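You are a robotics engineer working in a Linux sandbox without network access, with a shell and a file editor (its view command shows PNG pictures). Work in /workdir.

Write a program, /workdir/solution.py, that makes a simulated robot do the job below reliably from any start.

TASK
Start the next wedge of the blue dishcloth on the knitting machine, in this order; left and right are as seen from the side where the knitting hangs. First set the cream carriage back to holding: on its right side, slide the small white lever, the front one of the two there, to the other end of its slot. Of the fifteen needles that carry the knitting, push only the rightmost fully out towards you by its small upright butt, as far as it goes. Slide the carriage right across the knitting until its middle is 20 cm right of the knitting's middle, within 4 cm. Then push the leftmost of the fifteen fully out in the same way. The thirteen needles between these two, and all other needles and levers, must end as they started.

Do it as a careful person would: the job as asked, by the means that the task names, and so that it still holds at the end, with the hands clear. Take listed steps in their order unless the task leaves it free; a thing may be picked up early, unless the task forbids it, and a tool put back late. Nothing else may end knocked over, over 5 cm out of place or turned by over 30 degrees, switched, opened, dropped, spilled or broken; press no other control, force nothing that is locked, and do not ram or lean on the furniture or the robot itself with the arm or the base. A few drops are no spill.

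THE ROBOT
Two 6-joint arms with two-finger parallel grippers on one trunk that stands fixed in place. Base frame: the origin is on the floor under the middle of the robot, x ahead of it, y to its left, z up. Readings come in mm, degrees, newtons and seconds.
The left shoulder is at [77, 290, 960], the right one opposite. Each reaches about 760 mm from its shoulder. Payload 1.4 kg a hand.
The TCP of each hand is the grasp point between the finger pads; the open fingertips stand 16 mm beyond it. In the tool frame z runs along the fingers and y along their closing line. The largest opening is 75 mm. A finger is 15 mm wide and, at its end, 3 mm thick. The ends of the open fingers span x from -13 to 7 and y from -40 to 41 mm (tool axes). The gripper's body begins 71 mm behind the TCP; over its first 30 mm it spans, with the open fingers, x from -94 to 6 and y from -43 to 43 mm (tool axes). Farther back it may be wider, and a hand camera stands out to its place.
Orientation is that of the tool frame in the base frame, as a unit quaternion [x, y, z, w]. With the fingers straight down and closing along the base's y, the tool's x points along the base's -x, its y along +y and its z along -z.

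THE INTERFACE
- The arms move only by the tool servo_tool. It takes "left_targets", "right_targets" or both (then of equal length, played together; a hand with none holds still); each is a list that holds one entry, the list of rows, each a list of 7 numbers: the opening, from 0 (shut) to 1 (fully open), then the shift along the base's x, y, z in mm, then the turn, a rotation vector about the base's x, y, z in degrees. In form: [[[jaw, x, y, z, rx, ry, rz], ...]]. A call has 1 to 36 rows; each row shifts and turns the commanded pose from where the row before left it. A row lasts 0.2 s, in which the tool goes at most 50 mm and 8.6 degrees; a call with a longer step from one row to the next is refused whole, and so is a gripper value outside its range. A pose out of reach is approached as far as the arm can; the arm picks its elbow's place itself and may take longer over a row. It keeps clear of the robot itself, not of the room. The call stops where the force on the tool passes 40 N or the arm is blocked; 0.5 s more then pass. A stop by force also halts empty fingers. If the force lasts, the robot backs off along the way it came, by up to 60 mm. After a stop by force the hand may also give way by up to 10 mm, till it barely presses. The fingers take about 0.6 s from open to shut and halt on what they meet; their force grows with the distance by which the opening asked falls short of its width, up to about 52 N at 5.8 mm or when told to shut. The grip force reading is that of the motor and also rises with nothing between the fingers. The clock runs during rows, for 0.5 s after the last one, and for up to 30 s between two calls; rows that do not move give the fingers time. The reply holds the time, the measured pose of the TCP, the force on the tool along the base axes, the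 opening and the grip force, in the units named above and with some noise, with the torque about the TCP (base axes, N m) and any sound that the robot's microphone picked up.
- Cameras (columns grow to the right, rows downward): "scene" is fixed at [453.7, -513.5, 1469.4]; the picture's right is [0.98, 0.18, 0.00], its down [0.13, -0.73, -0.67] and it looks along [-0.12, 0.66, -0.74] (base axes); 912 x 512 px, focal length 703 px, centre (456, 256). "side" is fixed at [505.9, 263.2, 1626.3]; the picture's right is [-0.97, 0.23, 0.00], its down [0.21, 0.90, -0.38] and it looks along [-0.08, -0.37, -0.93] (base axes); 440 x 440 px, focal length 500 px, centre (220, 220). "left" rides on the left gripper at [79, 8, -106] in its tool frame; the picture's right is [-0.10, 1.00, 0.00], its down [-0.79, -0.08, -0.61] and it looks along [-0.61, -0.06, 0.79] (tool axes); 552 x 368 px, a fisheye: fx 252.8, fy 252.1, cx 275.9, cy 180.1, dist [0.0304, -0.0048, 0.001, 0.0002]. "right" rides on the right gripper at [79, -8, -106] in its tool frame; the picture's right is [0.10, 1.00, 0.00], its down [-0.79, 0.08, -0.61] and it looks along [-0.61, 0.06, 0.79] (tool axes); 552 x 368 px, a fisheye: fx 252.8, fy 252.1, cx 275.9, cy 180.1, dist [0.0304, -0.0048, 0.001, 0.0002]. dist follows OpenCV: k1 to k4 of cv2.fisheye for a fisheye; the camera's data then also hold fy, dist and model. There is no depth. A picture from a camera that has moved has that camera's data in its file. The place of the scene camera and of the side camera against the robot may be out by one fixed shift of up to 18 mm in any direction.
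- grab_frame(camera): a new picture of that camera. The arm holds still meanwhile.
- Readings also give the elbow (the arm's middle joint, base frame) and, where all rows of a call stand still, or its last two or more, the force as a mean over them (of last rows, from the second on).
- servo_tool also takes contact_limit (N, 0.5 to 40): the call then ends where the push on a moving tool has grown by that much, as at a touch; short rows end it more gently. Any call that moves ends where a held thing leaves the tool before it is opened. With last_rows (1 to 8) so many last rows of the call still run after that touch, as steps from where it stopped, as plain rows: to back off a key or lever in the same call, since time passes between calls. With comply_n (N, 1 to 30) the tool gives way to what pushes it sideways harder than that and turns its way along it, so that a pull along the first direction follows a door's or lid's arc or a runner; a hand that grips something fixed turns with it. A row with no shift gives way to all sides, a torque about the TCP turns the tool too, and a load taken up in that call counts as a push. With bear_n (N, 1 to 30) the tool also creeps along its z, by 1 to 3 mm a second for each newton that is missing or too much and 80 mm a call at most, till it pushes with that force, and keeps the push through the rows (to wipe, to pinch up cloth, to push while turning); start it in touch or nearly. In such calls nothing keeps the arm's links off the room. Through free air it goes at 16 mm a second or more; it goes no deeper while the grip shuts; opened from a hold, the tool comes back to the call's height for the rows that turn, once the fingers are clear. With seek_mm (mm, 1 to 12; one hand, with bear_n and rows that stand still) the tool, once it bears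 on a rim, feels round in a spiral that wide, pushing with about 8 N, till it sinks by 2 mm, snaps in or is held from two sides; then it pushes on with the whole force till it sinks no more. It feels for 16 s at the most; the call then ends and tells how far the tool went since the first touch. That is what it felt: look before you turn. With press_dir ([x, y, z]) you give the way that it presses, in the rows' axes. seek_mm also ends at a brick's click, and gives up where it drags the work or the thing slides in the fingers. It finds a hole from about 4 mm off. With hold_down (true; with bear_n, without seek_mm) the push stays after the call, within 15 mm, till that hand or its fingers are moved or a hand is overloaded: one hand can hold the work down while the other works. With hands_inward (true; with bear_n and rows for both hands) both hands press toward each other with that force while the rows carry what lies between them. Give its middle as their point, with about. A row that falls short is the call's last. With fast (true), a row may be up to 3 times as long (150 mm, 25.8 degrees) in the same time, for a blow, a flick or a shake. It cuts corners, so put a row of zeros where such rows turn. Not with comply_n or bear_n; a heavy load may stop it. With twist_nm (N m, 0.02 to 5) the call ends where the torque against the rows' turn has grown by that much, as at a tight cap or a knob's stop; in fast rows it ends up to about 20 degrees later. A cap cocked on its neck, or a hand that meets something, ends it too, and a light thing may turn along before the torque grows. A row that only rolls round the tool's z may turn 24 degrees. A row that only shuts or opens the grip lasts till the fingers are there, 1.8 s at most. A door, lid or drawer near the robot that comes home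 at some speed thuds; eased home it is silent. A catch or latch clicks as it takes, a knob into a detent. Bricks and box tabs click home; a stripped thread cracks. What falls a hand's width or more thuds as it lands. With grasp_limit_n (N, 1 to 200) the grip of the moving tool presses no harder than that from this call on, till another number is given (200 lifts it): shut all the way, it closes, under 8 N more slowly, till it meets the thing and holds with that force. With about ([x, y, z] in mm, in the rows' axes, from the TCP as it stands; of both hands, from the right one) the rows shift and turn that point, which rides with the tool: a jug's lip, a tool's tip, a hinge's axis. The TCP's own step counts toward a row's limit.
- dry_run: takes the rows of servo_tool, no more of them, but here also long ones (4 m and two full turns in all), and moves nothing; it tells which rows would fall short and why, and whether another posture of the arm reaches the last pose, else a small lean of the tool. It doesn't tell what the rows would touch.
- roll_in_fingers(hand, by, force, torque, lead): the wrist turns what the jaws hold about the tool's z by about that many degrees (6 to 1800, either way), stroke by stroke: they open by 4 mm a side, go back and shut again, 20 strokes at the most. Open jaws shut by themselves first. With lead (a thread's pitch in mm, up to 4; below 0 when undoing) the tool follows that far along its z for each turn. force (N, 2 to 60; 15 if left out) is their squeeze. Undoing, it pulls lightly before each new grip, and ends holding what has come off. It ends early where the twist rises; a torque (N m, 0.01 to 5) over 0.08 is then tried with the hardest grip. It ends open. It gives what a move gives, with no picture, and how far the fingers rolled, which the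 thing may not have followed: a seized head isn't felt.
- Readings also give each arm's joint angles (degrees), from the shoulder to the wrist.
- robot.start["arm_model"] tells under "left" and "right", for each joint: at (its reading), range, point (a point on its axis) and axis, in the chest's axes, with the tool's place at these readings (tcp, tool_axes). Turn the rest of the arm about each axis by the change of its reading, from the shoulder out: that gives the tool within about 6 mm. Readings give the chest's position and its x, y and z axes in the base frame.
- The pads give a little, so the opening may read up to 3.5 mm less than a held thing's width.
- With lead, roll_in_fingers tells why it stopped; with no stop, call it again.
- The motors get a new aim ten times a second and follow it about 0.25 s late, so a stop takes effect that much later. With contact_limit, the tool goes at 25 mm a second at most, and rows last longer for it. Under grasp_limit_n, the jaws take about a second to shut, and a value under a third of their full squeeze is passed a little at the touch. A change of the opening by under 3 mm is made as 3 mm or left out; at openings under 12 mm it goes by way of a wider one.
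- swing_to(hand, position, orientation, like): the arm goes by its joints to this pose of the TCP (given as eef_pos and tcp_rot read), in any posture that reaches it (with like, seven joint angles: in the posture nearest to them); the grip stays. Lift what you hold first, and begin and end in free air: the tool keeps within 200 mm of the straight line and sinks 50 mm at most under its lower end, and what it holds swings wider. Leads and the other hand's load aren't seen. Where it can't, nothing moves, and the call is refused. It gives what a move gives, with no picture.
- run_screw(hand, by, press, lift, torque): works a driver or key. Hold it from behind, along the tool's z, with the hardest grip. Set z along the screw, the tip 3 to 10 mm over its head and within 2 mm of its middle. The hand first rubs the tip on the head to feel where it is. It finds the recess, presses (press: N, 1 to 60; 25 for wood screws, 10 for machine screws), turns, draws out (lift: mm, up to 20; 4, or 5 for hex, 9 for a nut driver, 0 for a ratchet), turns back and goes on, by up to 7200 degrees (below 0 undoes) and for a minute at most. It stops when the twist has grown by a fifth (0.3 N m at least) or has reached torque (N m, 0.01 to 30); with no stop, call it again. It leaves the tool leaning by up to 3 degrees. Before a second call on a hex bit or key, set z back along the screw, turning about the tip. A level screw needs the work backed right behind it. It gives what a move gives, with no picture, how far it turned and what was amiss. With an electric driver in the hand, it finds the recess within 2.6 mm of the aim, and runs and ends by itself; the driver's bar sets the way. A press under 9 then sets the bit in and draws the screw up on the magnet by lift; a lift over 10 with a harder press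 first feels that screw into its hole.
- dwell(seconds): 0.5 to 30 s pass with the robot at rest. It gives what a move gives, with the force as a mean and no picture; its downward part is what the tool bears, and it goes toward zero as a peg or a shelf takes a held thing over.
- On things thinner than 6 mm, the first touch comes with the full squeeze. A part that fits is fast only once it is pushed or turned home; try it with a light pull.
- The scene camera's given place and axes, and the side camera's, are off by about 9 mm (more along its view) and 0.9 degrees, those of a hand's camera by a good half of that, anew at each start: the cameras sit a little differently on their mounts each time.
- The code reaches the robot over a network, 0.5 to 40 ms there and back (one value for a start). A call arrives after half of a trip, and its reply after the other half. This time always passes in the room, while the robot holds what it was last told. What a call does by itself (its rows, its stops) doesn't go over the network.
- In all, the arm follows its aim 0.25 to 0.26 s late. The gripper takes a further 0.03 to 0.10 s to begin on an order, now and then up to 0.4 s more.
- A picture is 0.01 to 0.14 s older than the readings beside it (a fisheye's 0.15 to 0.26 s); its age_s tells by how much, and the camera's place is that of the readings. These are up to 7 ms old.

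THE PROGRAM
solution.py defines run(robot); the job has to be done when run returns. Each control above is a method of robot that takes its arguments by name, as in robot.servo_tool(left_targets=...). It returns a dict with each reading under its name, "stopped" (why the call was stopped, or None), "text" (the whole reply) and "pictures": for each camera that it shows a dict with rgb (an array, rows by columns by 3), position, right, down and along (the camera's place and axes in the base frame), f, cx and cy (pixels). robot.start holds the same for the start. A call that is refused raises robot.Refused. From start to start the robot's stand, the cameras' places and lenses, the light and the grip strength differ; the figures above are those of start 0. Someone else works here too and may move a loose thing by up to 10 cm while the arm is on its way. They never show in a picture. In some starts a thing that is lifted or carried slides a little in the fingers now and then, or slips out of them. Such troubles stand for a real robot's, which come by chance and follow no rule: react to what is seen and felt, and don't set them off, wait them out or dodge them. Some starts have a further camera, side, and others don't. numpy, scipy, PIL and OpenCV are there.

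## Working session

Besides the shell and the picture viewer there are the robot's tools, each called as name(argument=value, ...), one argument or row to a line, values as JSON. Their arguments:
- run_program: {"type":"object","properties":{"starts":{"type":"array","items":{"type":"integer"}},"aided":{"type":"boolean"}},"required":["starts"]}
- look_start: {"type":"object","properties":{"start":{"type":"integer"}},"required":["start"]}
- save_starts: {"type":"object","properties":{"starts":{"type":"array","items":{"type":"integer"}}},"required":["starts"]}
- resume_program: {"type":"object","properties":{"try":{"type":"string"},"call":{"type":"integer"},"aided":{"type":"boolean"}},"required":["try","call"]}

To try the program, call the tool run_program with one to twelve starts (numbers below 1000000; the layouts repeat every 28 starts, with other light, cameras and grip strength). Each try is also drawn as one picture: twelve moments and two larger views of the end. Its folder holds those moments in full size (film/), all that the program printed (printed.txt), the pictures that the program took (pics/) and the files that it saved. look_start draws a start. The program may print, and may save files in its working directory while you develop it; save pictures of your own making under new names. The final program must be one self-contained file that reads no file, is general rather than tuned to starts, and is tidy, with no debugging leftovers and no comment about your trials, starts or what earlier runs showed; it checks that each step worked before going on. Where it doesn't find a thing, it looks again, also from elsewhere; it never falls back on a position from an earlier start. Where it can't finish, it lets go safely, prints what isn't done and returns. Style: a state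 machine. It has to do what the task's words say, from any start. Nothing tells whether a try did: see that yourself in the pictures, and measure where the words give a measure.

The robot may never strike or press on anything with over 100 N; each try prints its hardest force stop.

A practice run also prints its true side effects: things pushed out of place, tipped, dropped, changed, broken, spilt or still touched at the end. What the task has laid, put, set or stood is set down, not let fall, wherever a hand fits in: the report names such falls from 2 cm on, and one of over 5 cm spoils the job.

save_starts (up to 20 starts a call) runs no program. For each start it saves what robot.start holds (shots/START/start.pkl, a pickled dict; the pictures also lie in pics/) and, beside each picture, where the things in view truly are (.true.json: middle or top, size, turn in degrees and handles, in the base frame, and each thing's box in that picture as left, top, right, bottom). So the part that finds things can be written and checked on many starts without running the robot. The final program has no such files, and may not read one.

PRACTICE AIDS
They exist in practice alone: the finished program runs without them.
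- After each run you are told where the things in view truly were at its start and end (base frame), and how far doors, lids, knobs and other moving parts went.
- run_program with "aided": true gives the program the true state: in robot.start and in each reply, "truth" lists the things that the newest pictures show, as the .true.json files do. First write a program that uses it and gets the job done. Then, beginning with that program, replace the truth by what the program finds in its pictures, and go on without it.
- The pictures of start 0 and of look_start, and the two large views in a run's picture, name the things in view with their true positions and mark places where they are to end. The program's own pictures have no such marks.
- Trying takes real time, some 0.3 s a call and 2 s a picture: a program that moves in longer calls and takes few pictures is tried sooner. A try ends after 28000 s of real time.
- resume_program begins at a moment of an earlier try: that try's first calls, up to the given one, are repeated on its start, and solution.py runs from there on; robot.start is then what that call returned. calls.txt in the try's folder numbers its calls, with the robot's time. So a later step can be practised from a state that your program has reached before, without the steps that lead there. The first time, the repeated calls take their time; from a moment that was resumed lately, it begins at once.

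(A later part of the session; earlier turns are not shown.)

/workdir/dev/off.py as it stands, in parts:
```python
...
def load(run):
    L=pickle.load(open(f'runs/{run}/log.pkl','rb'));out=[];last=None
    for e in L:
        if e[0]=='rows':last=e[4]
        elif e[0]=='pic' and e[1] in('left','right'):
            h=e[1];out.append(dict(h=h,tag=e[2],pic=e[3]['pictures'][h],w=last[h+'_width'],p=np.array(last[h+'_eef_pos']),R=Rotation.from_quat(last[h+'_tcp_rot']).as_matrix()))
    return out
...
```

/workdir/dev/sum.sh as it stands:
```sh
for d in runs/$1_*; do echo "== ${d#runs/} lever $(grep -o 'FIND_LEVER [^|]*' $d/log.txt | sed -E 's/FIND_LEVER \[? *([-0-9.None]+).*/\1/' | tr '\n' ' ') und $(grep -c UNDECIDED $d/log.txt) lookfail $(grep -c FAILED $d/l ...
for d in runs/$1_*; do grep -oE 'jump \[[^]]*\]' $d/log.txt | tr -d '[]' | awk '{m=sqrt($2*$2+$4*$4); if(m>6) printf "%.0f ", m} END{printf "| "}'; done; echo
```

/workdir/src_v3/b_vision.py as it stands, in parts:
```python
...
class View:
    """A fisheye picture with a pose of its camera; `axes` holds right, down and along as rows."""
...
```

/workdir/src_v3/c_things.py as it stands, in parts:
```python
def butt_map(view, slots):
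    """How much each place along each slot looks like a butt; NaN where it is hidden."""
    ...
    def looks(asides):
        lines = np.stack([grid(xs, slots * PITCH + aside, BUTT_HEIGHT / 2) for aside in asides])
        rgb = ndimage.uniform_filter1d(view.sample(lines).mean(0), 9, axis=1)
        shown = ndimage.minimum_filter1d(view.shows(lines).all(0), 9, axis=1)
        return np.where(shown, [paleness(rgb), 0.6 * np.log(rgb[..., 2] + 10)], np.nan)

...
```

run_program(
  starts=[4004,8008,12012,1400,2800,4200],
)

```text
start 4004: the program ran to its end; ended at 156 s after 97 calls; force stops 0; side effects: none; picture: runs/029_start4004/film.png
truly, at the start (base frame, mm): right hold lever middle [574.0, 147.0, 805.0], slid to 13.0 (shut 0.0, open 13.0); carriage middle [544.0, 226.0, 813.0], slid to -276.0 (shut -440.0, open 440.0); fifteenth left needle middle [583.0, 44.0, 795.0], slid to 22.5 (shut 0.0, open 70.0); knitting middle [507.0, -2.0, 756.0], its own corners [[499.0, 25.0, 718.0], [508.0, -53.0, 745.0], [508.0, -50.0, 781.0], [508.0, 46.0, 781.0]], 20% lying open; cast-on comb middle [506.0, -30.0, 720.0], turned -90.0 degrees; fifth left needle middle [583.0, -21.0, 795.0], slid to 22.2 (shut 0.0, open 70.0); ninth left needle middle [583.0, 5.0, 795.0], slid to 22.2 (shut 0.0, open 70.0); thirteenth left needle middle [583.0, 31.0, 795.0], slid to 22.2 (shut 0.0, open 70.0); fourteenth left needle middle [583.0, 38.0, 795.0], slid to 22.2 (shut 0.0, open 70.0); comb's hanging weight middle [508.0, -35.0, 668.0], turned -99.0 degrees; units knob middle [676.0, -113.0, 820.0], turned to 324.0 degrees (shut 0.0, open 360.0); tens knob middle [676.0, -97.0, 820.0], turned to 72.0 degrees (shut 0.0, open 360.0); counter trip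 lever middle [676.0, -141.0, 813.0], turned to 0.0 degrees (shut 0.0, open 62.0); hundreds knob middle [676.0, -80.0, 820.0], turned to 0.0 degrees (shut 0.0, open 360.0); twenty-fourth left needle middle [606.0, 103.0, 795.0], slid to 0.0 (shut 0.0, open 70.0); twenty-fifth left needle middle [606.0, 109.0, 795.0], slid to 0.0 (shut 0.0, open 70.0)
truly, at the end (base frame, mm): right hold lever middle [587.0, -263.0, 805.0], slid to 0.0 (shut 0.0, open 13.0); first left needle middle [536.0, -47.0, 795.0], slid to 69.4 (shut 0.0, open 70.0); carriage middle [544.0, -185.0, 813.0], slid to 134.5 (shut -440.0, open 440.0); fifteenth left needle middle [536.0, 44.0, 795.0], slid to 69.3 (shut 0.0, open 70.0); fifteenth left needle latch middle [471.0, 44.0, 790.0], turned to 16.3 degrees (shut 14.0, open 172.0); eleventh left needle latch middle [518.0, 18.0, 790.0], turned to 17.0 degrees (shut 14.0, open 172.0); tenth left needle latch middle [518.0, 12.0, 790.0], turned to 17.0 degrees (shut 14.0, open 172.0); ninth left needle latch middle [518.0, 5.0, 790.0], turned to 16.4 degrees (shut 14.0, open 172.0); eighth left needle latch middle [518.0, -1.0, 790.0], turned to 17.1 degrees (shut 14.0, open 172.0); seventh left needle latch middle [518.0, -8.0, 790.0], turned to 17.0 degrees (shut 14.0, open 172.0); sixth left needle latch middle [518.0, -14.0, 790.0], turned to 14.7 degrees (shut 14.0, open 172.0); fifth left needle latch middle [518.0, -21.0, 790.0], turned to 16.4 degrees (shut 14.0, open 172.0); first left needle latch middle [480.0, -47.0, 790.0], turned to 169.5 degrees (shut 14.0, open 172.0); fourth left needle latch middle [518.0, -27.0, 790.0], turned to 16.4 degrees (shut 14.0, open 172.0); twenty-seventh left needle middle [606.0, 122.0, 795.0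], slid to 0.0 (shut 0.0, open 70.0); twenty-sixth left needle middle [606.0, 116.0, 795.0], slid to 0.0 (shut 0.0, open 70.0)
truly, parts that move: right hold lever slides from 0 (shut) to 13 (open) mm: 13 at the start, -0 to 13 on the way, 0 at the end; carriage slides from -440 (shut) to 440 (open) mm: -276 at the start, -276.2 to 134.5 on the way, 134.5 at the end; fifteenth left needle slides from 0 (shut) to 70 (open) mm: 22.5 at the start, 22.1 to 69.5 on the way, 69.3 at the end; fifth left needle slides from 0 (shut) to 70 (open) mm: 22.2 at the start, 22.2 to 22.2 on the way, 22.2 at the end; ninth left needle slides from 0 (shut) to 70 (open) mm: 22.2 at the start, 22.1 to 22.2 on the way, 22.1 at the end; thirteenth left needle slides from 0 (shut) to 70 (open) mm: 22.2 at the start, 22.2 to 22.2 on the way, 22.2 at the end; fourteenth left needle slides from 0 (shut) to 70 (open) mm: 22.2 at the start, 22.2 to 22.2 on the way, 22.2 at the end; units knob turns from 0 (shut) to 360 (open) degrees: 324 at the start, 324 to 324 on the way, 324 at the end
The next wedge is started.

start 8008: the program ran to its end; ended at 155 s after 96 calls; force stops 0; side effects: none; picture: runs/029_start8008/film.png
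truly, at the start (base frame, mm): right hold lever middle [574.0, 147.0, 805.0], slid to 13.0 (shut 0.0, open 13.0); first left needle middle [583.0, -47.0, 795.0], slid to 22.2 (shut 0.0, open 70.0); carriage middle [544.0, 226.0, 813.0], slid to -276.0 (shut -440.0, open 440.0); fifteenth left needle middle [583.0, 44.0, 795.0], slid to 22.5 (shut 0.0, open 70.0); stitch dial middle [551.0, 226.0, 834.0], turned to 120.0 degrees (shut 0.0, open 240.0); carriage handle middle [587.0, 226.0, 861.0], turned to 0.0 degrees (shut 0.0, open 80.0); knitting middle [507.0, -2.0, 756.0], its own corners [[499.0, 25.0, 718.0], [508.0, -53.0, 745.0], [508.0, -50.0, 781.0], [508.0, 46.0, 781.0]], 20% lying open; cast-on comb middle [506.0, -30.0, 720.0], turned -90.0 degrees; right slip lever middle [613.0, 127.0, 816.0], slid to 0.0 (shut 0.0, open 13.0); twenty-eighth left needle middle [606.0, 129.0, 795.0], slid to 0.0 (shut 0.0, open 70.0); second left needle middle [583.0, -40.0, 795.0], slid to 22.2 (shut 0.0, open 70.0); fourteenth left needle middle [583.0, 38.0, 795.0], slid to 22.2 (shut 0.0, open 70.0); twenty-seventh left needle middle [606.0, 122.0, 795.0], slid to 0.0 (shut 0.0, open 70.0); third left needle middle [583.0, -34.0, 795.0], slid to 22.2 (shut 0.0, open 70.0); twenty-sixth left needle middle [606.0, 116.0, 795.0], slid to 0.0 (shut 0.0, open 70.0); fourth left needle middle [583.0, -27.0, 795.0], slid to 22.2 (shut 0.0, open 70.0)
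truly, at the end (base frame, mm): right hold lever middle [587.0, -275.0, 805.0], slid to 0.0 (shut 0.0, open 13.0); first left needle middle [537.0, -47.0, 795.0], slid to 68.9 (shut 0.0, open 70.0); carriage middle [544.0, -197.0, 813.0], slid to 146.5 (shut -440.0, open 440.0); fifteenth left needle middle [536.0, 44.0, 795.0], slid to 69.1 (shut 0.0, open 70.0); fifteenth left needle latch middle [471.0, 44.0, 790.0], turned to 16.3 degrees (shut 14.0, open 172.0); eleventh left needle latch middle [518.0, 18.0, 790.0], turned to 17.0 degrees (shut 14.0, open 172.0); tenth left needle latch middle [518.0, 12.0, 790.0], turned to 16.9 degrees (shut 14.0, open 172.0); ninth left needle latch middle [518.0, 5.0, 790.0], turned to 16.4 degrees (shut 14.0, open 172.0); eighth left needle latch middle [518.0, -1.0, 790.0], turned to 17.1 degrees (shut 14.0, open 172.0); seventh left needle latch middle [518.0, -8.0, 790.0], turned to 17.1 degrees (shut 14.0, open 172.0); sixth left needle latch middle [518.0, -14.0, 790.0], turned to 14.6 degrees (shut 14.0, open 172.0); fifth left needle latch middle [518.0, -21.0, 790.0], turned to 16.4 degrees (shut 14.0, open 172.0); first left needle latch middle [480.0, -47.0, 790.0], turned to 169.5 degrees (shut 14.0, open 172.0); fourth left needle latch middle [518.0, -27.0, 790.0], turned to 16.3 degrees (shut 14.0, open 172.0); knitting middle [507.0, -2.0, 756.0], its own corners [[499.0, 25.0, 718.0], [508.0, -53.0, 745.0], [508.0, -50.0, 781.0], [508.0, 46.0, 781.0]], 20% lying open; third left needle latch middle [518.0, -34.0, 790.0], turned to 16.8 degrees (shut 14.0, open 172.0)
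truly, parts that move: right hold lever slides from 0 (shut) to 13 (open) mm: 13 at the start, -0 to 13 on the way, 0 at the end; first left needle slides from 0 (shut) to 70 (open) mm: 22.2 at the start, 22.2 to 69.5 on the way, 68.9 at the end; carriage slides from -440 (shut) to 440 (open) mm: -276 at the start, -276.2 to 146.5 on the way, 146.5 at the end; fifteenth left needle slides from 0 (shut) to 70 (open) mm: 22.5 at the start, 22.1 to 69.5 on the way, 69.1 at the end; stitch dial turns from 0 (shut) to 240 (open) degrees: 120 at the start, 120 to 120 on the way, 120 at the end; carriage handle turns from 0 (shut) to 80 (open) degrees: 0 at the start, 0 to 0 on the way, 0 at the end; right slip lever slides from 0 (shut) to 13 (open) mm: 0 at the start, 0 to 0 on the way, 0 at the end; twenty-eighth left needle slides from 0 (shut) to 70 (open) mm: 0 at the start, 0 to 0 on the way, 0 at the end
The next wedge is started.

start 12012: the program ran to its end; ended at 164 s after 99 calls; force stops 0; side effects: none; picture: runs/029_start12012/film.png
truly, at the start (base frame, mm): right hold lever middle [574.0, 147.0, 805.0], slid to 13.0 (shut 0.0, open 13.0); first left needle middle [583.0, -47.0, 795.0], slid to 22.2 (shut 0.0, open 70.0); carriage middle [544.0, 226.0, 813.0], slid to -276.0 (shut -440.0, open 440.0); fifteenth left needle middle [583.0, 44.0, 795.0], slid to 22.5 (shut 0.0, open 70.0); stitch dial middle [551.0, 226.0, 834.0], turned to 120.0 degrees (shut 0.0, open 240.0); knitting middle [507.0, -2.0, 756.0], its own corners [[499.0, 25.0, 718.0], [508.0, -53.0, 745.0], [508.0, -50.0, 781.0], [508.0, 46.0, 781.0]], 20% lying open; carriage handle middle [587.0, 226.0, 861.0], turned to 0.0 degrees (shut 0.0, open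 80.0); cast-on comb middle [506.0, -30.0, 720.0], turned -90.0 degrees; second left needle middle [583.0, -40.0, 795.0], slid to 22.2 (shut 0.0, open 70.0); third left needle middle [583.0, -34.0, 795.0], slid to 22.2 (shut 0.0, open 70.0); fourth left needle middle [583.0, -27.0, 795.0], slid to 22.2 (shut 0.0, open 70.0); fifth left needle middle [583.0, -21.0, 795.0], slid to 22.2 (shut 0.0, open 70.0); sixth left needle middle [583.0, -14.0, 795.0], slid to 22.2 (shut 0.0, open 70.0); seventh left needle middle [583.0, -8.0, 795.0], slid to 22.2 (shut 0.0, open 70.0); eleventh right needle middle [606.0, -118.0, 795.0], slid to 0.0 (shut 0.0, open 70.0); tenth right needle middle [606.0, -112.0, 795.0], slid to 0.0 (shut 0.0, open 70.0)
truly, at the end (base frame, mm): right hold lever middle [587.0, -263.0, 805.0], slid to 0.0 (shut 0.0, open 13.0); first left needle middle [536.0, -47.0, 795.0], slid to 69.5 (shut 0.0, open 70.0); carriage middle [544.0, -184.0, 813.0], slid to 134.0 (shut -440.0, open 440.0); fifteenth left needle middle [536.0, 44.0, 795.0], slid to 69.5 (shut 0.0, open 70.0); fifteenth left needle latch middle [471.0, 44.0, 790.0], turned to 16.3 degrees (shut 14.0, open 172.0); eleventh left needle latch middle [518.0, 18.0, 790.0], turned to 16.9 degrees (shut 14.0, open 172.0); ninth left needle latch middle [518.0, 5.0, 790.0], turned to 16.4 degrees (shut 14.0, open 172.0); eighth left needle latch middle [518.0, -1.0, 790.0], turned to 17.1 degrees (shut 14.0, open 172.0); seventh left needle latch middle [518.0, -8.0, 790.0], turned to 17.1 degrees (shut 14.0, open 172.0); sixth left needle latch middle [518.0, -14.0, 790.0], turned to 14.7 degrees (shut 14.0, open 172.0); fifth left needle latch middle [518.0, -21.0, 790.0], turned to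 16.3 degrees (shut 14.0, open 172.0); first left needle latch middle [480.0, -47.0, 790.0], turned to 169.5 degrees (shut 14.0, open 172.0); fourth left needle latch middle [518.0, -27.0, 790.0], turned to 16.4 degrees (shut 14.0, open 172.0); twenty-seventh left needle middle [606.0, 122.0, 795.0], slid to 0.0 (shut 0.0, open 70.0); fourteenth left needle middle [583.0, 38.0, 795.0], slid to 22.2 (shut 0.0, open 70.0); knitting middle [507.0, -2.0, 756.0], its own corners [[499.0, 25.0, 718.0], [508.0, -53.0, 745.0], [508.0, -50.0, 781.0], [508.0, 46.0, 781.0]], 20% lying open
truly, parts that move: right hold lever slides from 0 (shut) to 13 (open) mm: 13 at the start, -0 to 13 on the way, 0 at the end; first left needle slides from 0 (shut) to 70 (open) mm: 22.2 at the start, 22.2 to 69.5 on the way, 69.5 at the end; carriage slides from -440 (shut) to 440 (open) mm: -276 at the start, -276.3 to 134 on the way, 134 at the end; fifteenth left needle slides from 0 (shut) to 70 (open) mm: 22.5 at the start, 22.1 to 69.5 on the way, 69.5 at the end; stitch dial turns from 0 (shut) to 240 (open) degrees: 120 at the start, 120 to 120 on the way, 120 at the end; carriage handle turns from 0 (shut) to 80 (open) degrees: 0 at the start, 0 to 0 on the way, 0 at the end; second left needle slides from 0 (shut) to 70 (open) mm: 22.2 at the start, 22.1 to 22.2 on the way, 22.1 at the end; third left needle slides from 0 (shut) to 70 (open) mm: 22.2 at the start, 22.2 to 22.2 on the way, 22.2 at the end
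The next wedge is started.

start 1400: the program ran to its end; ended at 159 s after 96 calls; force stops 0; side effects: none; picture: runs/029_start1400/film.png
truly, at the start (base frame, mm): right hold lever middle [574.0, 147.0, 805.0], slid to 13.0 (shut 0.0, open 13.0); carriage middle [544.0, 226.0, 813.0], slid to -276.0 (shut -440.0, open 440.0); knitting middle [507.0, -2.0, 756.0], its own corners [[499.0, 25.0, 718.0], [508.0, -53.0, 745.0], [508.0, -50.0, 781.0], [508.0, 46.0, 781.0]], 20% lying open; cast-on comb middle [506.0, -30.0, 720.0], turned -90.0 degrees; fourteenth right needle middle [606.0, -138.0, 795.0], slid to 0.0 (shut 0.0, open 70.0); comb's hanging weight middle [508.0, -35.0, 668.0], turned -99.0 degrees; tens knob middle [676.0, -97.0, 820.0], turned to 72.0 degrees (shut 0.0, open 360.0); units knob middle [676.0, -113.0, 820.0], turned to 324.0 degrees (shut 0.0, open 360.0); hundreds knob middle [676.0, -80.0, 820.0], turned to 0.0 degrees (shut 0.0, open 360.0); counter trip lever middle [676.0, -140.0, 813.0], turned to 0.0 degrees (shut 0.0, open 62.0); twenty-sixth left needle middle [606.0, 116.0, 795.0], slid to 0.0 (shut 0.0, open 70.0); twenty-seventh left needle middle [606.0, 122.0, 795.0], slid to 0.0 (shut 0.0, open 70.0); yarn over the mast middle [631.0, 35.0, 1200.0]; stitch dial middle [551.0, 226.0, 834.0], turned to 120.0 degrees (shut 0.0, open 240.0); sixty-sixth left needle middle [606.0, 376.0, 795.0], slid to 0.0 (shut 0.0, open 70.0); sixty-fifth left needle middle [606.0, 369.0, 795.0], slid to 0.0 (shut 0.0, open 70.0)
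truly, at the end (base frame, mm): right hold lever middle [587.0, -268.0, 805.0], slid to 0.0 (shut 0.0, open 13.0); first left needle middle [536.0, -47.0, 795.0], slid to 69.2 (shut 0.0, open 70.0); carriage middle [544.0, -189.0, 813.0], slid to 139.1 (shut -440.0, open 440.0); fifteenth left needle middle [536.0, 44.0, 795.0], slid to 69.5 (shut 0.0, open 70.0); fifteenth left needle latch middle [471.0, 44.0, 790.0], turned to 16.3 degrees (shut 14.0, open 172.0); eleventh left needle latch middle [518.0, 18.0, 790.0], turned to 17.0 degrees (shut 14.0, open 172.0); tenth left needle latch middle [518.0, 12.0, 790.0], turned to 17.2 degrees (shut 14.0, open 172.0); ninth left needle latch middle [518.0, 5.0, 790.0], turned to 16.4 degrees (shut 14.0, open 172.0); eighth left needle latch middle [518.0, -1.0, 790.0], turned to 17.1 degrees (shut 14.0, open 172.0); seventh left needle latch middle [518.0, -8.0, 790.0], turned to 17.1 degrees (shut 14.0, open 172.0); sixth left needle latch middle [518.0, -14.0, 790.0], turned to 14.7 degrees (shut 14.0, open 172.0); fifth left needle latch middle [518.0, -21.0, 790.0], turned to 16.3 degrees (shut 14.0, open 172.0); first left needle latch middle [480.0, -47.0, 790.0], turned to 169.5 degrees (shut 14.0, open 172.0); fourth left needle latch middle [518.0, -27.0, 790.0], turned to 16.3 degrees (shut 14.0, open 172.0); fourteenth left needle middle [583.0, 38.0, 795.0], slid to 22.2 (shut 0.0, open 70.0); third left needle latch middle [518.0, -34.0, 790.0], turned to 16.9 degrees (shut 14.0, open 172.0)
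truly, parts that move: right hold lever slides from 0 (shut) to 13 (open) mm: 13 at the start, -0 to 13 on the way, 0 at the end; carriage slides from -440 (shut) to 440 (open) mm: -276 at the start, -276.5 to 139.1 on the way, 139.1 at the end; fourteenth right needle slides from 0 (shut) to 70 (open) mm: 0 at the start, 0 to 0 on the way, 0 at the end; tens knob turns from 0 (shut) to 360 (open) degrees: 72 at the start, 72 to 72 on the way, 72 at the end; units knob turns from 0 (shut) to 360 (open) degrees: 324 at the start, 324 to 324 on the way, 324 at the end; hundreds knob turns from 0 (shut) to 360 (open) degrees: 0 at the start, 0 to 0 on the way, 0 at the end; counter trip lever turns from 0 (shut) to 62 (open) degrees: 0 at the start, 0 to 0 on the way, 0 at the end; twenty-sixth left needle slides from 0 (shut) to 70 (open) mm: 0 at the start, 0 to 0 on the way, 0 at the end
The next wedge is started.

start 2800: the program ran to its end; ended at 162 s after 99 calls; force stops 0; side effects: none; picture: runs/029_start2800/film.png
truly, at the start (base frame, mm): right hold lever middle [574.0, 147.0, 805.0], slid to 13.0 (shut 0.0, open 13.0); first left needle middle [583.0, -47.0, 795.0], slid to 22.2 (shut 0.0, open 70.0); carriage middle [544.0, 226.0, 813.0], slid to -276.0 (shut -440.0, open 440.0); stitch dial middle [551.0, 226.0, 834.0], turned to 120.0 degrees (shut 0.0, open 240.0); knitting middle [507.0, -2.0, 756.0], its own corners [[499.0, 25.0, 718.0], [508.0, -53.0, 745.0], [508.0, -50.0, 781.0], [508.0, 46.0, 781.0]], 20% lying open; carriage handle middle [587.0, 226.0, 861.0], turned to 0.0 degrees (shut 0.0, open 80.0); cast-on comb middle [506.0, -30.0, 720.0], turned -90.0 degrees; second left needle middle [583.0,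 -40.0, 795.0], slid to 22.2 (shut 0.0, open 70.0); fourth left needle middle [583.0, -27.0, 795.0], slid to 22.2 (shut 0.0, open 70.0); eleventh right needle middle [606.0, -118.0, 795.0], slid to 0.0 (shut 0.0, open 70.0); twelfth right needle middle [606.0, -125.0, 795.0], slid to 0.0 (shut 0.0, open 70.0); tenth right needle middle [606.0, -112.0, 795.0], slid to 0.0 (shut 0.0, open 70.0); thirteenth right needle middle [606.0, -131.0, 795.0], slid to 0.0 (shut 0.0, open 70.0); ninth right needle middle [606.0, -105.0, 795.0], slid to 0.0 (shut 0.0, open 70.0); seventh left needle middle [583.0, -8.0, 795.0], slid to 22.2 (shut 0.0, open 70.0); fourteenth right needle middle [606.0, -138.0, 795.0], slid to 0.0 (shut 0.0, open 70.0)
truly, at the end (base frame, mm): first left needle middle [536.0, -47.0, 795.0], slid to 69.5 (shut 0.0, open 70.0); carriage middle [544.0, -184.0, 813.0], slid to 133.7 (shut -440.0, open 440.0); fifteenth left needle middle [536.0, 44.0, 795.0], slid to 69.1 (shut 0.0, open 70.0); fifteenth left needle latch middle [471.0, 44.0, 790.0], turned to 16.3 degrees (shut 14.0, open 172.0); twelfth left needle latch middle [518.0, 25.0, 790.0], turned to 16.4 degrees (shut 14.0, open 172.0); tenth left needle latch middle [518.0, 12.0, 790.0], turned to 17.0 degrees (shut 14.0, open 172.0); ninth left needle latch middle [518.0, 5.0, 790.0], turned to 16.4 degrees (shut 14.0, open 172.0); eighth left needle latch middle [518.0, -1.0, 790.0], turned to 17.1 degrees (shut 14.0, open 172.0); seventh left needle latch middle [518.0, -8.0, 790.0], turned to 17.0 degrees (shut 14.0, open 172.0); sixth left needle latch middle [518.0, -14.0, 790.0], turned to 14.6 degrees (shut 14.0, open 172.0); fifth left needle latch middle [518.0, -21.0, 790.0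], turned to 16.4 degrees (shut 14.0, open 172.0); first left needle latch middle [480.0, -47.0, 790.0], turned to 169.5 degrees (shut 14.0, open 172.0); fourth left needle latch middle [518.0, -27.0, 790.0], turned to 16.4 degrees (shut 14.0, open 172.0); knitting middle [507.0, -2.0, 756.0], its own corners [[499.0, 25.0, 718.0], [508.0, -53.0, 745.0], [508.0, -50.0, 781.0], [508.0, 46.0, 781.0]], 20% lying open; third left needle latch middle [518.0, -34.0, 790.0], turned to 16.4 degrees (shut 14.0, open 172.0); fourteenth left needle middle [583.0, 38.0, 795.0], slid to 22.2 (shut 0.0, open 70.0)
truly, parts that move: right hold lever slides from 0 (shut) to 13 (open) mm: 13 at the start, -0 to 13 on the way, 0 at the end; first left needle slides from 0 (shut) to 70 (open) mm: 22.2 at the start, 22.2 to 69.5 on the way, 69.5 at the end; carriage slides from -440 (shut) to 440 (open) mm: -276 at the start, -276.2 to 133.7 on the way, 133.7 at the end; stitch dial turns from 0 (shut) to 240 (open) degrees: 120 at the start, 120 to 120 on the way, 120 at the end; carriage handle turns from 0 (shut) to 80 (open) degrees: 0 at the start, 0 to 0 on the way, 0 at the end; second left needle slides from 0 (shut) to 70 (open) mm: 22.2 at the start, 22.1 to 22.2 on the way, 22.1 at the end; fourth left needle slides from 0 (shut) to 70 (open) mm: 22.2 at the start, 22.2 to 22.2 on the way, 22.2 at the end; eleventh right needle slides from 0 (shut) to 70 (open) mm: 0 at the start, 0 to 0 on the way, 0 at the end
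The next wedge is started.

start 4200: the program ran to its end; ended at 154 s after 93 calls; force stops 0; side effects: none; picture: runs/029_start4200/film.png
truly, at the start (base frame, mm): right hold lever middle [574.0, 147.0, 805.0], slid to 13.0 (shut 0.0, open 13.0); first left needle middle [583.0, -47.0, 795.0], slid to 22.2 (shut 0.0, open 70.0); carriage middle [544.0, 226.0, 813.0], slid to -276.0 (shut -440.0, open 440.0); stitch dial middle [551.0, 226.0, 834.0], turned to 120.0 degrees (shut 0.0, open 240.0); knitting middle [507.0, -2.0, 756.0], its own corners [[499.0, 25.0, 718.0], [508.0, -53.0, 745.0], [508.0, -50.0, 781.0], [508.0, 46.0, 781.0]], 20% lying open; carriage handle middle [587.0, 226.0, 861.0], turned to 0.0 degrees (shut 0.0, open 80.0); cast-on comb middle [506.0, -30.0, 720.0], turned -90.0 degrees; eleventh right needle middle [606.0, -118.0, 795.0], slid to 0.0 (shut 0.0, open 70.0); tenth right needle middle [606.0, -112.0, 795.0], slid to 0.0 (shut 0.0, open 70.0); twelfth right needle middle [606.0, -125.0, 795.0], slid to 0.0 (shut 0.0, open 70.0); ninth right needle middle [606.0, -105.0, 795.0], slid to 0.0 (shut 0.0, open 70.0); thirteenth right needle middle [606.0, -131.0, 795.0], slid to 0.0 (shut 0.0, open 70.0); eighth right needle middle [606.0, -99.0, 795.0], slid to 0.0 (shut 0.0, open 70.0); fourteenth right needle middle [606.0, -138.0, 795.0], slid to 0.0 (shut 0.0, open 70.0); seventh right needle middle [606.0, -92.0, 795.0], slid to 0.0 (shut 0.0, open 70.0); fifteenth right needle middle [606.0, -144.0, 795.0], slid to 0.0 (shut 0.0, open 70.0)
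truly, at the end (base frame, mm): right hold lever middle [587.0, -268.0, 805.0], slid to 0.0 (shut 0.0, open 13.0); first left needle middle [536.0, -47.0, 795.0], slid to 69.5 (shut 0.0, open 70.0); carriage middle [544.0, -189.0, 813.0], slid to 139.0 (shut -440.0, open 440.0); fifteenth left needle middle [536.0, 44.0, 795.0], slid to 69.5 (shut 0.0, open 70.0); fifteenth left needle latch middle [471.0, 44.0, 790.0], turned to 16.3 degrees (shut 14.0, open 172.0); twelfth left needle latch middle [518.0, 25.0, 790.0], turned to 16.4 degrees (shut 14.0, open 172.0); eleventh left needle latch middle [518.0, 18.0, 790.0], turned to 17.0 degrees (shut 14.0, open 172.0); tenth left needle latch middle [518.0, 12.0, 790.0], turned to 16.9 degrees (shut 14.0, open 172.0); ninth left needle latch middle [518.0, 5.0, 790.0], turned to 16.4 degrees (shut 14.0, open 172.0); eighth left needle latch middle [518.0, -1.0, 790.0], turned to 17.2 degrees (shut 14.0, open 172.0); seventh left needle latch middle [518.0, -8.0, 790.0], turned to 17.1 degrees (shut 14.0, open 172.0); sixth left needle latch middle [518.0, -14.0, 790.0], turned to 14.7 degrees (shut 14.0, open 172.0); fifth left needle latch middle [518.0, -21.0, 790.0], turned to 16.4 degrees (shut 14.0, open 172.0); first left needle latch middle [480.0, -47.0, 790.0], turned to 169.5 degrees (shut 14.0, open 172.0); fourth left needle latch middle [518.0, -27.0, 790.0], turned to 16.3 degrees (shut 14.0, open 172.0); twenty-seventh left needle middle [606.0, 122.0, 795.0], slid to 0.0 (shut 0.0, open 70.0)
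truly, parts that move: right hold lever slides from 0 (shut) to 13 (open) mm: 13 at the start, -0 to 13 on the way, 0 at the end; first left needle slides from 0 (shut) to 70 (open) mm: 22.2 at the start, 22.2 to 69.5 on the way, 69.5 at the end; carriage slides from -440 (shut) to 440 (open) mm: -276 at the start, -276.3 to 139 on the way, 139 at the end; stitch dial turns from 0 (shut) to 240 (open) degrees: 120 at the start, 120 to 120 on the way, 120 at the end; carriage handle turns from 0 (shut) to 80 (open) degrees: 0 at the start, 0 to 0 on the way, 0 at the end; eleventh right needle slides from 0 (shut) to 70 (open) mm: 0 at the start, 0 to 0 on the way, 0 at the end; tenth right needle slides from 0 (shut) to 70 (open) mm: 0 at the start, 0 to 0 on the way, 0 at the end; twelfth right needle slides from 0 (shut) to 70 (open) mm: 0 at the start, 0 to 0 on the way, 0 at the end
The next wedge is started.
```

```bash
cd /workdir; sh dev/sum.sh 029; sed -n '/to \[ 0. 30. 45.\]/,$p' runs/029_start12012/log.txt | sed -n '22,42p' | cut -c1-200; grep -h "to \[-59.5" runs/029*/log.txt
```

```text
== 029_start12012 lever -60. -49.  und 0 lookfail 0 mountfail 0 carNone 1 nan 0  True right [10.3 0.9 4.7] fw 28  True left [ 9.7 -1.8 7. ] fw 32  pushes 1 z 3.4 1.3 -0.1 -0.3 0.3 
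== 029_start1400 lever -59. -47.  und 0 lookfail 0 mountfail 0 carNone 1 nan 0  True right [6.4 0.4 4.9] fw 28  True left [ 7. -2.1 5.1] fw 32  pushes 1 z 5.3 1.4 -0.2 -0.8 0.5 
== 029_start2800 lever -59.5 -47.  und 0 lookfail 0 mountfail 0 carNone 1 nan 0  True right [6.3 1.1 4.9] fw 28  True left [ 7.5 -0.8 4.3] fw 32  pushes 1 z 3.7 1.3 -0.4 -0.6 0.2 
== 029_start4004 lever -59. -46.5  und 2 lookfail 0 mountfail 0 carNone 1 nan 0  True right [7.4 2. 5.2] fw 28  True left [ 8.5 -0.9 5.2] fw 32  pushes 1 z 3.1 1.6 0. -0.5 0.4 
== 029_start4200 lever -60. -46.5  und 0 lookfail 0 mountfail 0 carNone 1 nan 0  True right [7.3 1.2 4.8] fw 28  True left [ 7.3 -1.2 4.6] fw 32  pushes 1 z 3.8 1.3 -0. -0.5 0.6 
== 029_start8008 lever -59.5 -47.  und 1 lookfail 0 mountfail 0 carNone 1 nan 0  True right [7.3 1.1 5.3] fw 28  True left [ 7.1 -0.9 4.3] fw 32  pushes 1 z 3.3 1.5 -0.5 -0.2 0.7 
19 | 7 | | 7 | 7 | 11 | 
BUTT_PLACES [0.1]
#34 r to [ 8.1 -3.6 42. ] miss [ 0.1 -0.6 -4.6] sag [-1.1 -0.4 -0.6] F [ 7 3 -2] elb 57 57
#35 r to [ 8.1 1.4 24. ] miss [ 0.5 -2. -0.6] sag [-1.1 -0.4 -0.6] F [1 0 2] elb 59 58 | look [10. 2.6 23.4] jump [1.4 3.1 0. ] sight True -6.5
#37 r to [ 8.1 -3.6 35. ] miss [-1.7 0.2 -6.8] sag [-0.7 -2. -1.1] F [ 2 0 -3] elb 58 58
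#38 r to [ 8.1 1.4 17. ] miss [-0.4 0.5 0.3] sag [-0.7 -2. -1.1] F [-1 0 1] elb 59 59 | look [ 7.6 1.8 17.4] jump [-0. -0.1 0.1]
#40 r to [ 8.1 -3.6 23. ] miss [-3.7 0.7 -7.3] sag [-1.1 -1.6 -0.9] F [ 4 2 -2] elb 59 59
#41 r to [8.1 1.4 5. ] miss [-3.3 -1.3 -0.4] sag [-1.1 -1.6 -0.9] F [-8 -4 2] elb 60 59 | look [4.9 0.2 4.8] jump [0.1 0.1 0.2]
#43 r to [ 8.1 -3.6 23. ] miss [ 3.8 1.7 -1.6] sag [-3.7 -2.7 -1.2] F [ 0 1 -3] elb 57 57
#44 r to [8.1 1.4 5. ] miss [-0.5 -1. -0.4] sag [-3.7 -2.7 -1.2] F [-8 -4 3] elb 59 58 | look [7.6 0.4 4.7] jump [ 0. -0. 0.1]
#46 r to [ 8.1 -3.6 23. ] miss [4.8 2.7 2.3] sag [-4.1 -3.5 -1.5] F [ 4 2 -1] elb 57 57
#47 r to [8.1 1.4 5. ] miss [ 1.9 -0.4 0.3] sag [-4.1 -3.5 -1.5] F [-4 -3 3] elb 59 58 | look [10.3 0.9 4.7] jump [ 0.3 -0.1 -0.6]
LANDED True right [10.3 0.9 4.7] fw 28
#49 r to [-59.5 5.4 0. ] miss [15.5 -4.1 6.3] sag [-2.6 -3.8 -1.2] F [ 7 0 -1] elb 87 86
#50 r to [-43. 1.3 31.3] miss [ 4.3 -1.2 0.9] sag [-2.6 -3.8 -1.2] F [-1 0 -2] elb 83 83
#51 r to [ 0. 30. 45.] miss [2.2 0.9 0.2] sag [-2.6 -3.8 -1.2] F [-7 -3 -1] elb 48 47 | look [ 2.4 30.6 45.2] jump [ 0.2 -0.3 0.1]
BUTT_PLACES [-47.4]
#53 r to [-200. -60. 130.] miss [2.6 2.9 2.6] sag [-2.6 -3.8 -1.2] F [3 1 1] elb 116 116
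#54 r to [-290. -230. 190.] miss [2.8 2.3 1.6] sag [-2.6 -3.8 -1.2] F [-1 0 -2] elb 97 97
#55 l to [-190. 449.9 150. ] miss [-0.4 1.1 -1.5] sag [0. 0. 0.] F [-3 -3 -1] elb 83 83
#56 l to [-110. 439.9 100. ] miss [-1.6 -0.4 -2.8] sag [0. 0. 0.] F [-5 -2 0] elb 71 70 | look [-121.3 441.1 113.7] jump [-9.7 1.6 16.5]
FIND_CARRIAGE 348.9
#49 r to [-59.5 5.4 0. ] miss [15.5 -4.1 6.3] sag [-2.6 -3.8 -1.2] F [ 7 0 -1] elb 87 86
#93 l to [-59.5 85.6 0. ] miss [14.9 4.4 7.7] sag [-0.3 1.1 -2. ] F [ 7 -1 -1] elb 86 87
#43 r to [-59.5 5.4 0. ] miss [12.8 -5.7 5.4] sag [-3.5 -2.5 -1.7] F [ 5 1 -2] elb 87 86
#90 l to [-59.5 85.6 0. ] miss [15.2 5.3 6.9] sag [-1.7 0.5 -1. ] F [ 6 -1 -2] elb 86 87
#43 r to [-59.5 5.4 0. ] miss [15.8 -3.5 7.5] sag [-2.7 -1.9 -1.5] F [ 8 1 -1] elb 86 87
#93 l to [-59.5 85.6 0. ] miss [11.5 6.8 4.9] sag [-1.1 1. -1.8] F [ 6 0 -1] elb 86 87
#47 r to [-59.5 5.4 0. ] miss [11.6 -5.9 5.6] sag [-0.9 -1.2 -0.2] F [ 6 2 -1] elb 87 87
#91 l to [-59.5 85.6 0. ] miss [11.6 6.9 4.8] sag [ 0.4 1. -0.8] F [ 6 0 -1] elb 87 88
#43 r to [-59.5 5.4 0. ] miss [15.4 -4.4 6.3] sag [-1.8 -0.8 -0.4] F [ 7 1 -1] elb 86 87
#87 l to [-59.5 85.6 0. ] miss [16.2 3.7 7.3] sag [-1.1 2.1 -1.4] F [ 7 -1 -2] elb 86 87
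#43 r to [-59.5 5.4 0. ] miss [11. -5.5 6. ] sag [-1.7 -2.3 -2. ] F [ 8 1 -3] elb 87 87
#90 l to [-59.5 85.6 0. ] miss [13.3 6.4 5.2] sag [-1.1 0.2 -1.6] F [ 6 0 -1] elb 86 87
```

```bash
cd /workdir; grep -B3 -A4 UNDECIDED runs/029_start4004/log.txt | cut -c1-200; echo; grep -B3 -A4 UNDECIDED runs/029_start8008/log.txt | cut -c1-200
```

```text
#10 r to [-28. -10. 52.] miss [ 0.9 -1.2 0.1] sag [0. 0. 0.] F [-3 -2 0] elb 72 72 | look [-27. -11.3 52.1] jump [ 0.1 -0.1 0.1]
#12 r to [-38. -25. 62.] miss [-0.3 0.4 0.5] sag [0. 0. 0.] F [ 6 2 -1] elb 77 77 | look [-39.8 -21.5 61.6] jump [-1.6 3. -0.9]
MOUNT (array([ 67.6, -5.1, -120.4]), np.float64(138.2))
#14 r to [ 0. 30. 45.] miss [ 0.4 -0.4 0.7] sag [0. 0. 0.] F [-8 -4 0] elb 50 50 | look [ 1.5 26.3 46. ] jump [ 1.1 -3.2 0.3] sight UNDECIDED 0.0
#16 r to [ 5. 50. 40.] miss [-0.6 -0.1 0.5] sag [0. 0. 0.] F [-7 -4 0] elb 47 47 | look [ 4.3 49.7 39.9] jump [-0. -0.2 -0.6] sight UNDECIDED 0.0
#18 r to [-25. -10. 45.] miss [-1.6 -0.8 -2.3] sag [0. 0. 0.] F [ 7 3 -1] elb 71 70 | look [-27.6 -7.6 42.8] jump [-1. 3.2 0.2] sight True 6.5
BUTT_PLACES [-0.1]
#20 r to [-75. 60. 80.] miss [-1.1 0.1 -1.5] sag [0. 0. 0.] F [ 5 2 -1] elb 98 98 | look [-75.1 62. 76.6] jump [ 1.1 1.9 -1.8]
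FIND_CARRIAGE None

#71 l to [-118. -67. 17.] miss [15.1 12.5 0.7] sag [-0.3 -1.5 -0.4] F [-4 7 3] elb 83 84
#72 l to [-102.9 -24.4 42. ] miss [-2.5 0.1 -2.8] sag [-0.3 -1.5 -0.4] F [ 7 -6 -4] elb 88 88
#73 l to [-70. 10.6 65. ] miss [ 0.8 0.9 -1.7] sag [-0.3 -1.5 -0.4] F [-6 3 0] elb 79 79 | look [-70.6 10. 63.2] jump [-1.4 -1.4 -0.1]
FIND_CARRIAGE -55.5 | look [-70.5 10. 63.3] jump [0. 0. 0.] sight UNDECIDED 0.0
#76 l to [-60. 30.6 70. ] miss [-0.5 0.3 -5.1] sag [-0.3 -1.5 -0.4] F [-1 0 -2] elb 77 77 | look [-60.6 30.7 64.3] jump [-0.1 -0.1 -0.6]
FIND_CARRIAGE -56.2 | look [-60.5 30.6 64.4] jump [ 0.1 -0. 0.1] sight True -6.5
#79 l to [ 0. 61. 45.] miss [ 2.5 -0.5 1.2] sag [-0.3 -1.5 -0.4] F [-7 3 0] elb 47 47 | look [ 6.3 60.1 46.6] jump [ 3.9 -0.4 0.5]
BUTT_PLACES [0.4]
```

```bash
cd /workdir; cat dev/lk.py; python - <<'EOF'
import pickle
L=pickle.load(open('runs/029_start4004/looks.pkl','rb'))
print([l['call'] for l in L])
EOF
python dev/lk.py 029_start4004 100 3 15 17 19
```

```text
import sys,pickle
for f in 'a_head','b_vision','c_things': exec(open(f'src/{f}.py').read())
import glob
run=glob.glob(f'runs/{sys.argv[1]}*')[0];L=pickle.load(open(run+'/looks.pkl','rb'))
half=int(sys.argv[2]);cols=int(sys.argv[3]);ims=[]
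for c in map(int,sys.argv[4:]):
    e=[e for e in L if e['call']>=c][0]
    v=View(e['pic'],e['axes'],e['position']);u=v.project(e['tip']).round().astype(int)
    S=max(1,200//half)
    im=np.pad(e['pic']['rgb'],((300,300),(300,300),(0,0)))[300+u[1]-half:300+u[1]+half,300+u[0]-half:300+u[0]+half]
    im=cv2.resize(im,None,fx=S,fy=S,interpolation=cv2.INTER_CUBIC)[...,::-1].copy()
    def mark(p,col):
        q=((v.project(p)-u+half+.5)*S-.5).round().astype(int);cv2.circle(im,tuple(int(a) for a in q),2,col,-1)
    mark(e['tip'],(0,0,255))
    for k in(0,14): mark([0,k*6.5,7.4],(0,255,0))
    cv2.putText(im,f"{e['call']} {e['tip'].round(1)}",(5,16),0,.5,(0,255,255),1);ims.append(im)
while len(ims)%cols: ims.append(np.zeros_like(ims[0]))
cv2.imwrite('view/lk.png',np.vstack([np.hstack(ims[i:i+cols]) for i in range(0,len(ims),cols)]))
[6, 8, 11, 13, 15, 17, 19, 21, 23, 25, 34, 37, 40, 43, 46, 50, 55, 58, 60, 63, 65, 67, 78, 79, 81, 84, 87, 90, 94, 96]
```

View /workdir/view/lk.png

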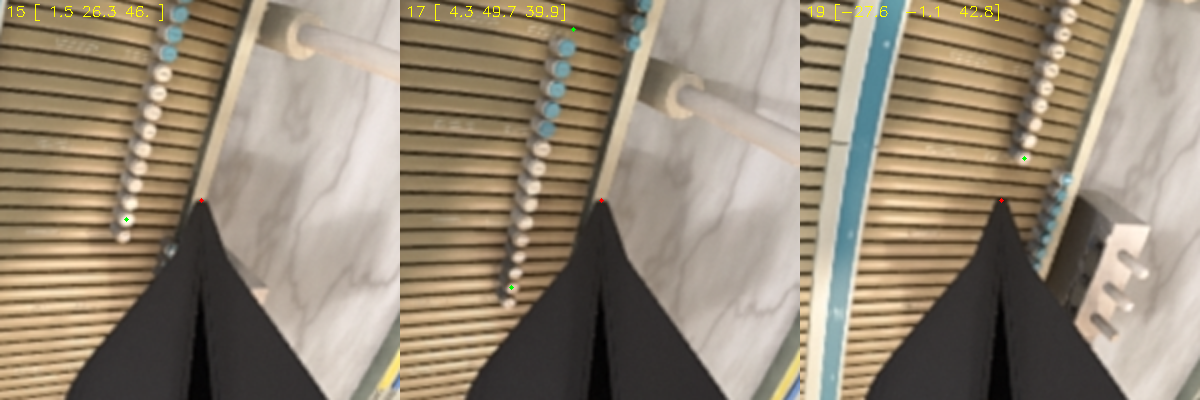

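```bash
cd /workdir; cat > dev/endb.py <<'EOF'
import sys,pickle,glob
for f in 'a_head','b_vision','c_things': exec(open(f'src/{f}.py').read())
np.set_printoptions(precision=2,suppress=True,linewidth=220)
for run in sorted(sum((glob.glob(f'runs/{a}_*') for a in sys.argv[1:]),[])):
    try:L=pickle.load(open(run+'/looks.pkl','rb'))
    except Exception: continue
    out={'left':[],'right':[]}
    for e in L:
        t=e['tip']
        if not e['ok'] or t[0]<-8 or t[2]>30: continue
        v=View(e['pic'],e['axes'],e['position'],e['mask'])
        s=np.array([0,-1,15] if e['side']=='right' else [14,15,-1])
        xs,b=butt_map(v,s);m=np.where(np.isnan(b).all(1),np.nan,np.nan_to_num(b,nan=-9).max(1))
        out[e['side']].append('%.2f/%.2f/%.2f'%tuple(m))
    print(run[5:],'R',' '.join(out['right'][:4]),'| L',' '.join(out['left'][:4]))
EOF
python dev/endb.py 024 028 029 2>&1 | sed 's/0\././g'
```

```text
024_start1001 R .27/.05/nan .25/.05/nan .27/.04/nan .27/.04/nan | L .28/.00/nan .31/.04/nan .32/.07/nan
024_start10010 R .20/.04/nan .21/.04/nan .23/.03/nan | L .26/-.00/nan .25/.02/nan .37/.05/nan .34/.04/nan
024_start11011 R .22/.03/nan .23/.04/nan .22/.04/nan | L .19/-.01/nan .29/.02/nan .36/.04/nan
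024_start12012 R .20/.01/nan .20/.05/nan .24/.06/nan | L .04/.04/nan .25/.03/nan .25/.02/nan .27/.03/nan
024_start2002 R .20/.00/nan .21/.03/nan .24/.03/nan .22/.04/nan | L .31/.05/nan .33/.06/nan .35/.06/nan
024_start3003 R .26/.03/nan .24/.05/nan .27/.05/nan .25/.06/nan | L .31/.01/nan .30/.04/nan .33/.05/nan
024_start4004 R .19/.01/nan .18/.03/nan .22/.04/nan | L 
024_start5005 R .27/.03/nan .27/.04/nan .27/.04/nan | L 
024_start6006 R .18/.02/nan .19/.05/nan .19/.05/nan | L .27/.00/nan .28/.01/nan .25/.03/nan
024_start7007 R .22/.01/nan .23/.02/nan .18/.04/nan | L .29/.01/nan .33/.06/nan .30/.06/nan .36/.06/nan
024_start8008 R .24/.03/nan .25/.04/nan .23/.05/nan | L .35/.06/nan .28/.03/nan .31/.06/nan
024_start9009 R .24/.03/nan .24/.04/nan .30/.05/nan | L .33/.04/nan .40/.07/nan .40/.07/nan .40/.07/nan
028_start12012 R .21/.02/nan .23/.06/nan .25/.05/nan .22/.07/nan | L .24/.00/nan .28/.01/nan .18/.03/nan
028_start4004 R .21/.02/nan .18/.03/nan .21/.05/nan .21/.03/nan | L .24/.02/nan .14/.05/nan
028_start5005 R .24/.03/nan .24/.04/nan .25/.04/nan .24/.04/nan | L .36/.01/nan .35/.04/nan .34/.04/nan
028_start8008 R .25/.02/nan .24/.04/nan .25/.05/nan .22/.04/nan | L .30/.02/nan .33/.06/nan .30/.07/nan
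029_start12012 R .22/.02/nan .25/.06/nan .24/.05/nan .22/.05/nan | L .19/.03/nan .21/.03/nan .15/.03/nan
029_start1400 R .20/.02/nan .21/.05/nan .23/.05/nan | L .21/.04/nan .32/.05/nan .22/.05/nan .37/.04/nan
029_start2800 R .26/.02/nan .25/.02/nan .23/.04/nan | L .25/.04/nan .30/.05/nan .35/.05/nan .30/.05/nan
029_start4004 R .21/.03/nan .17/.03/nan .23/.04/nan | L .22/.03/nan .15/.04/nan .41/.04/nan
029_start4200 R .18/.02/nan .22/.05/nan .23/.06/nan | L .34/.05/nan .23/.05/nan .33/.06/nan
029_start8008 R .23/.03/nan .25/.04/nan .27/.05/nan | L .28/.04/nan .26/.04/nan .39/.04/nan
```

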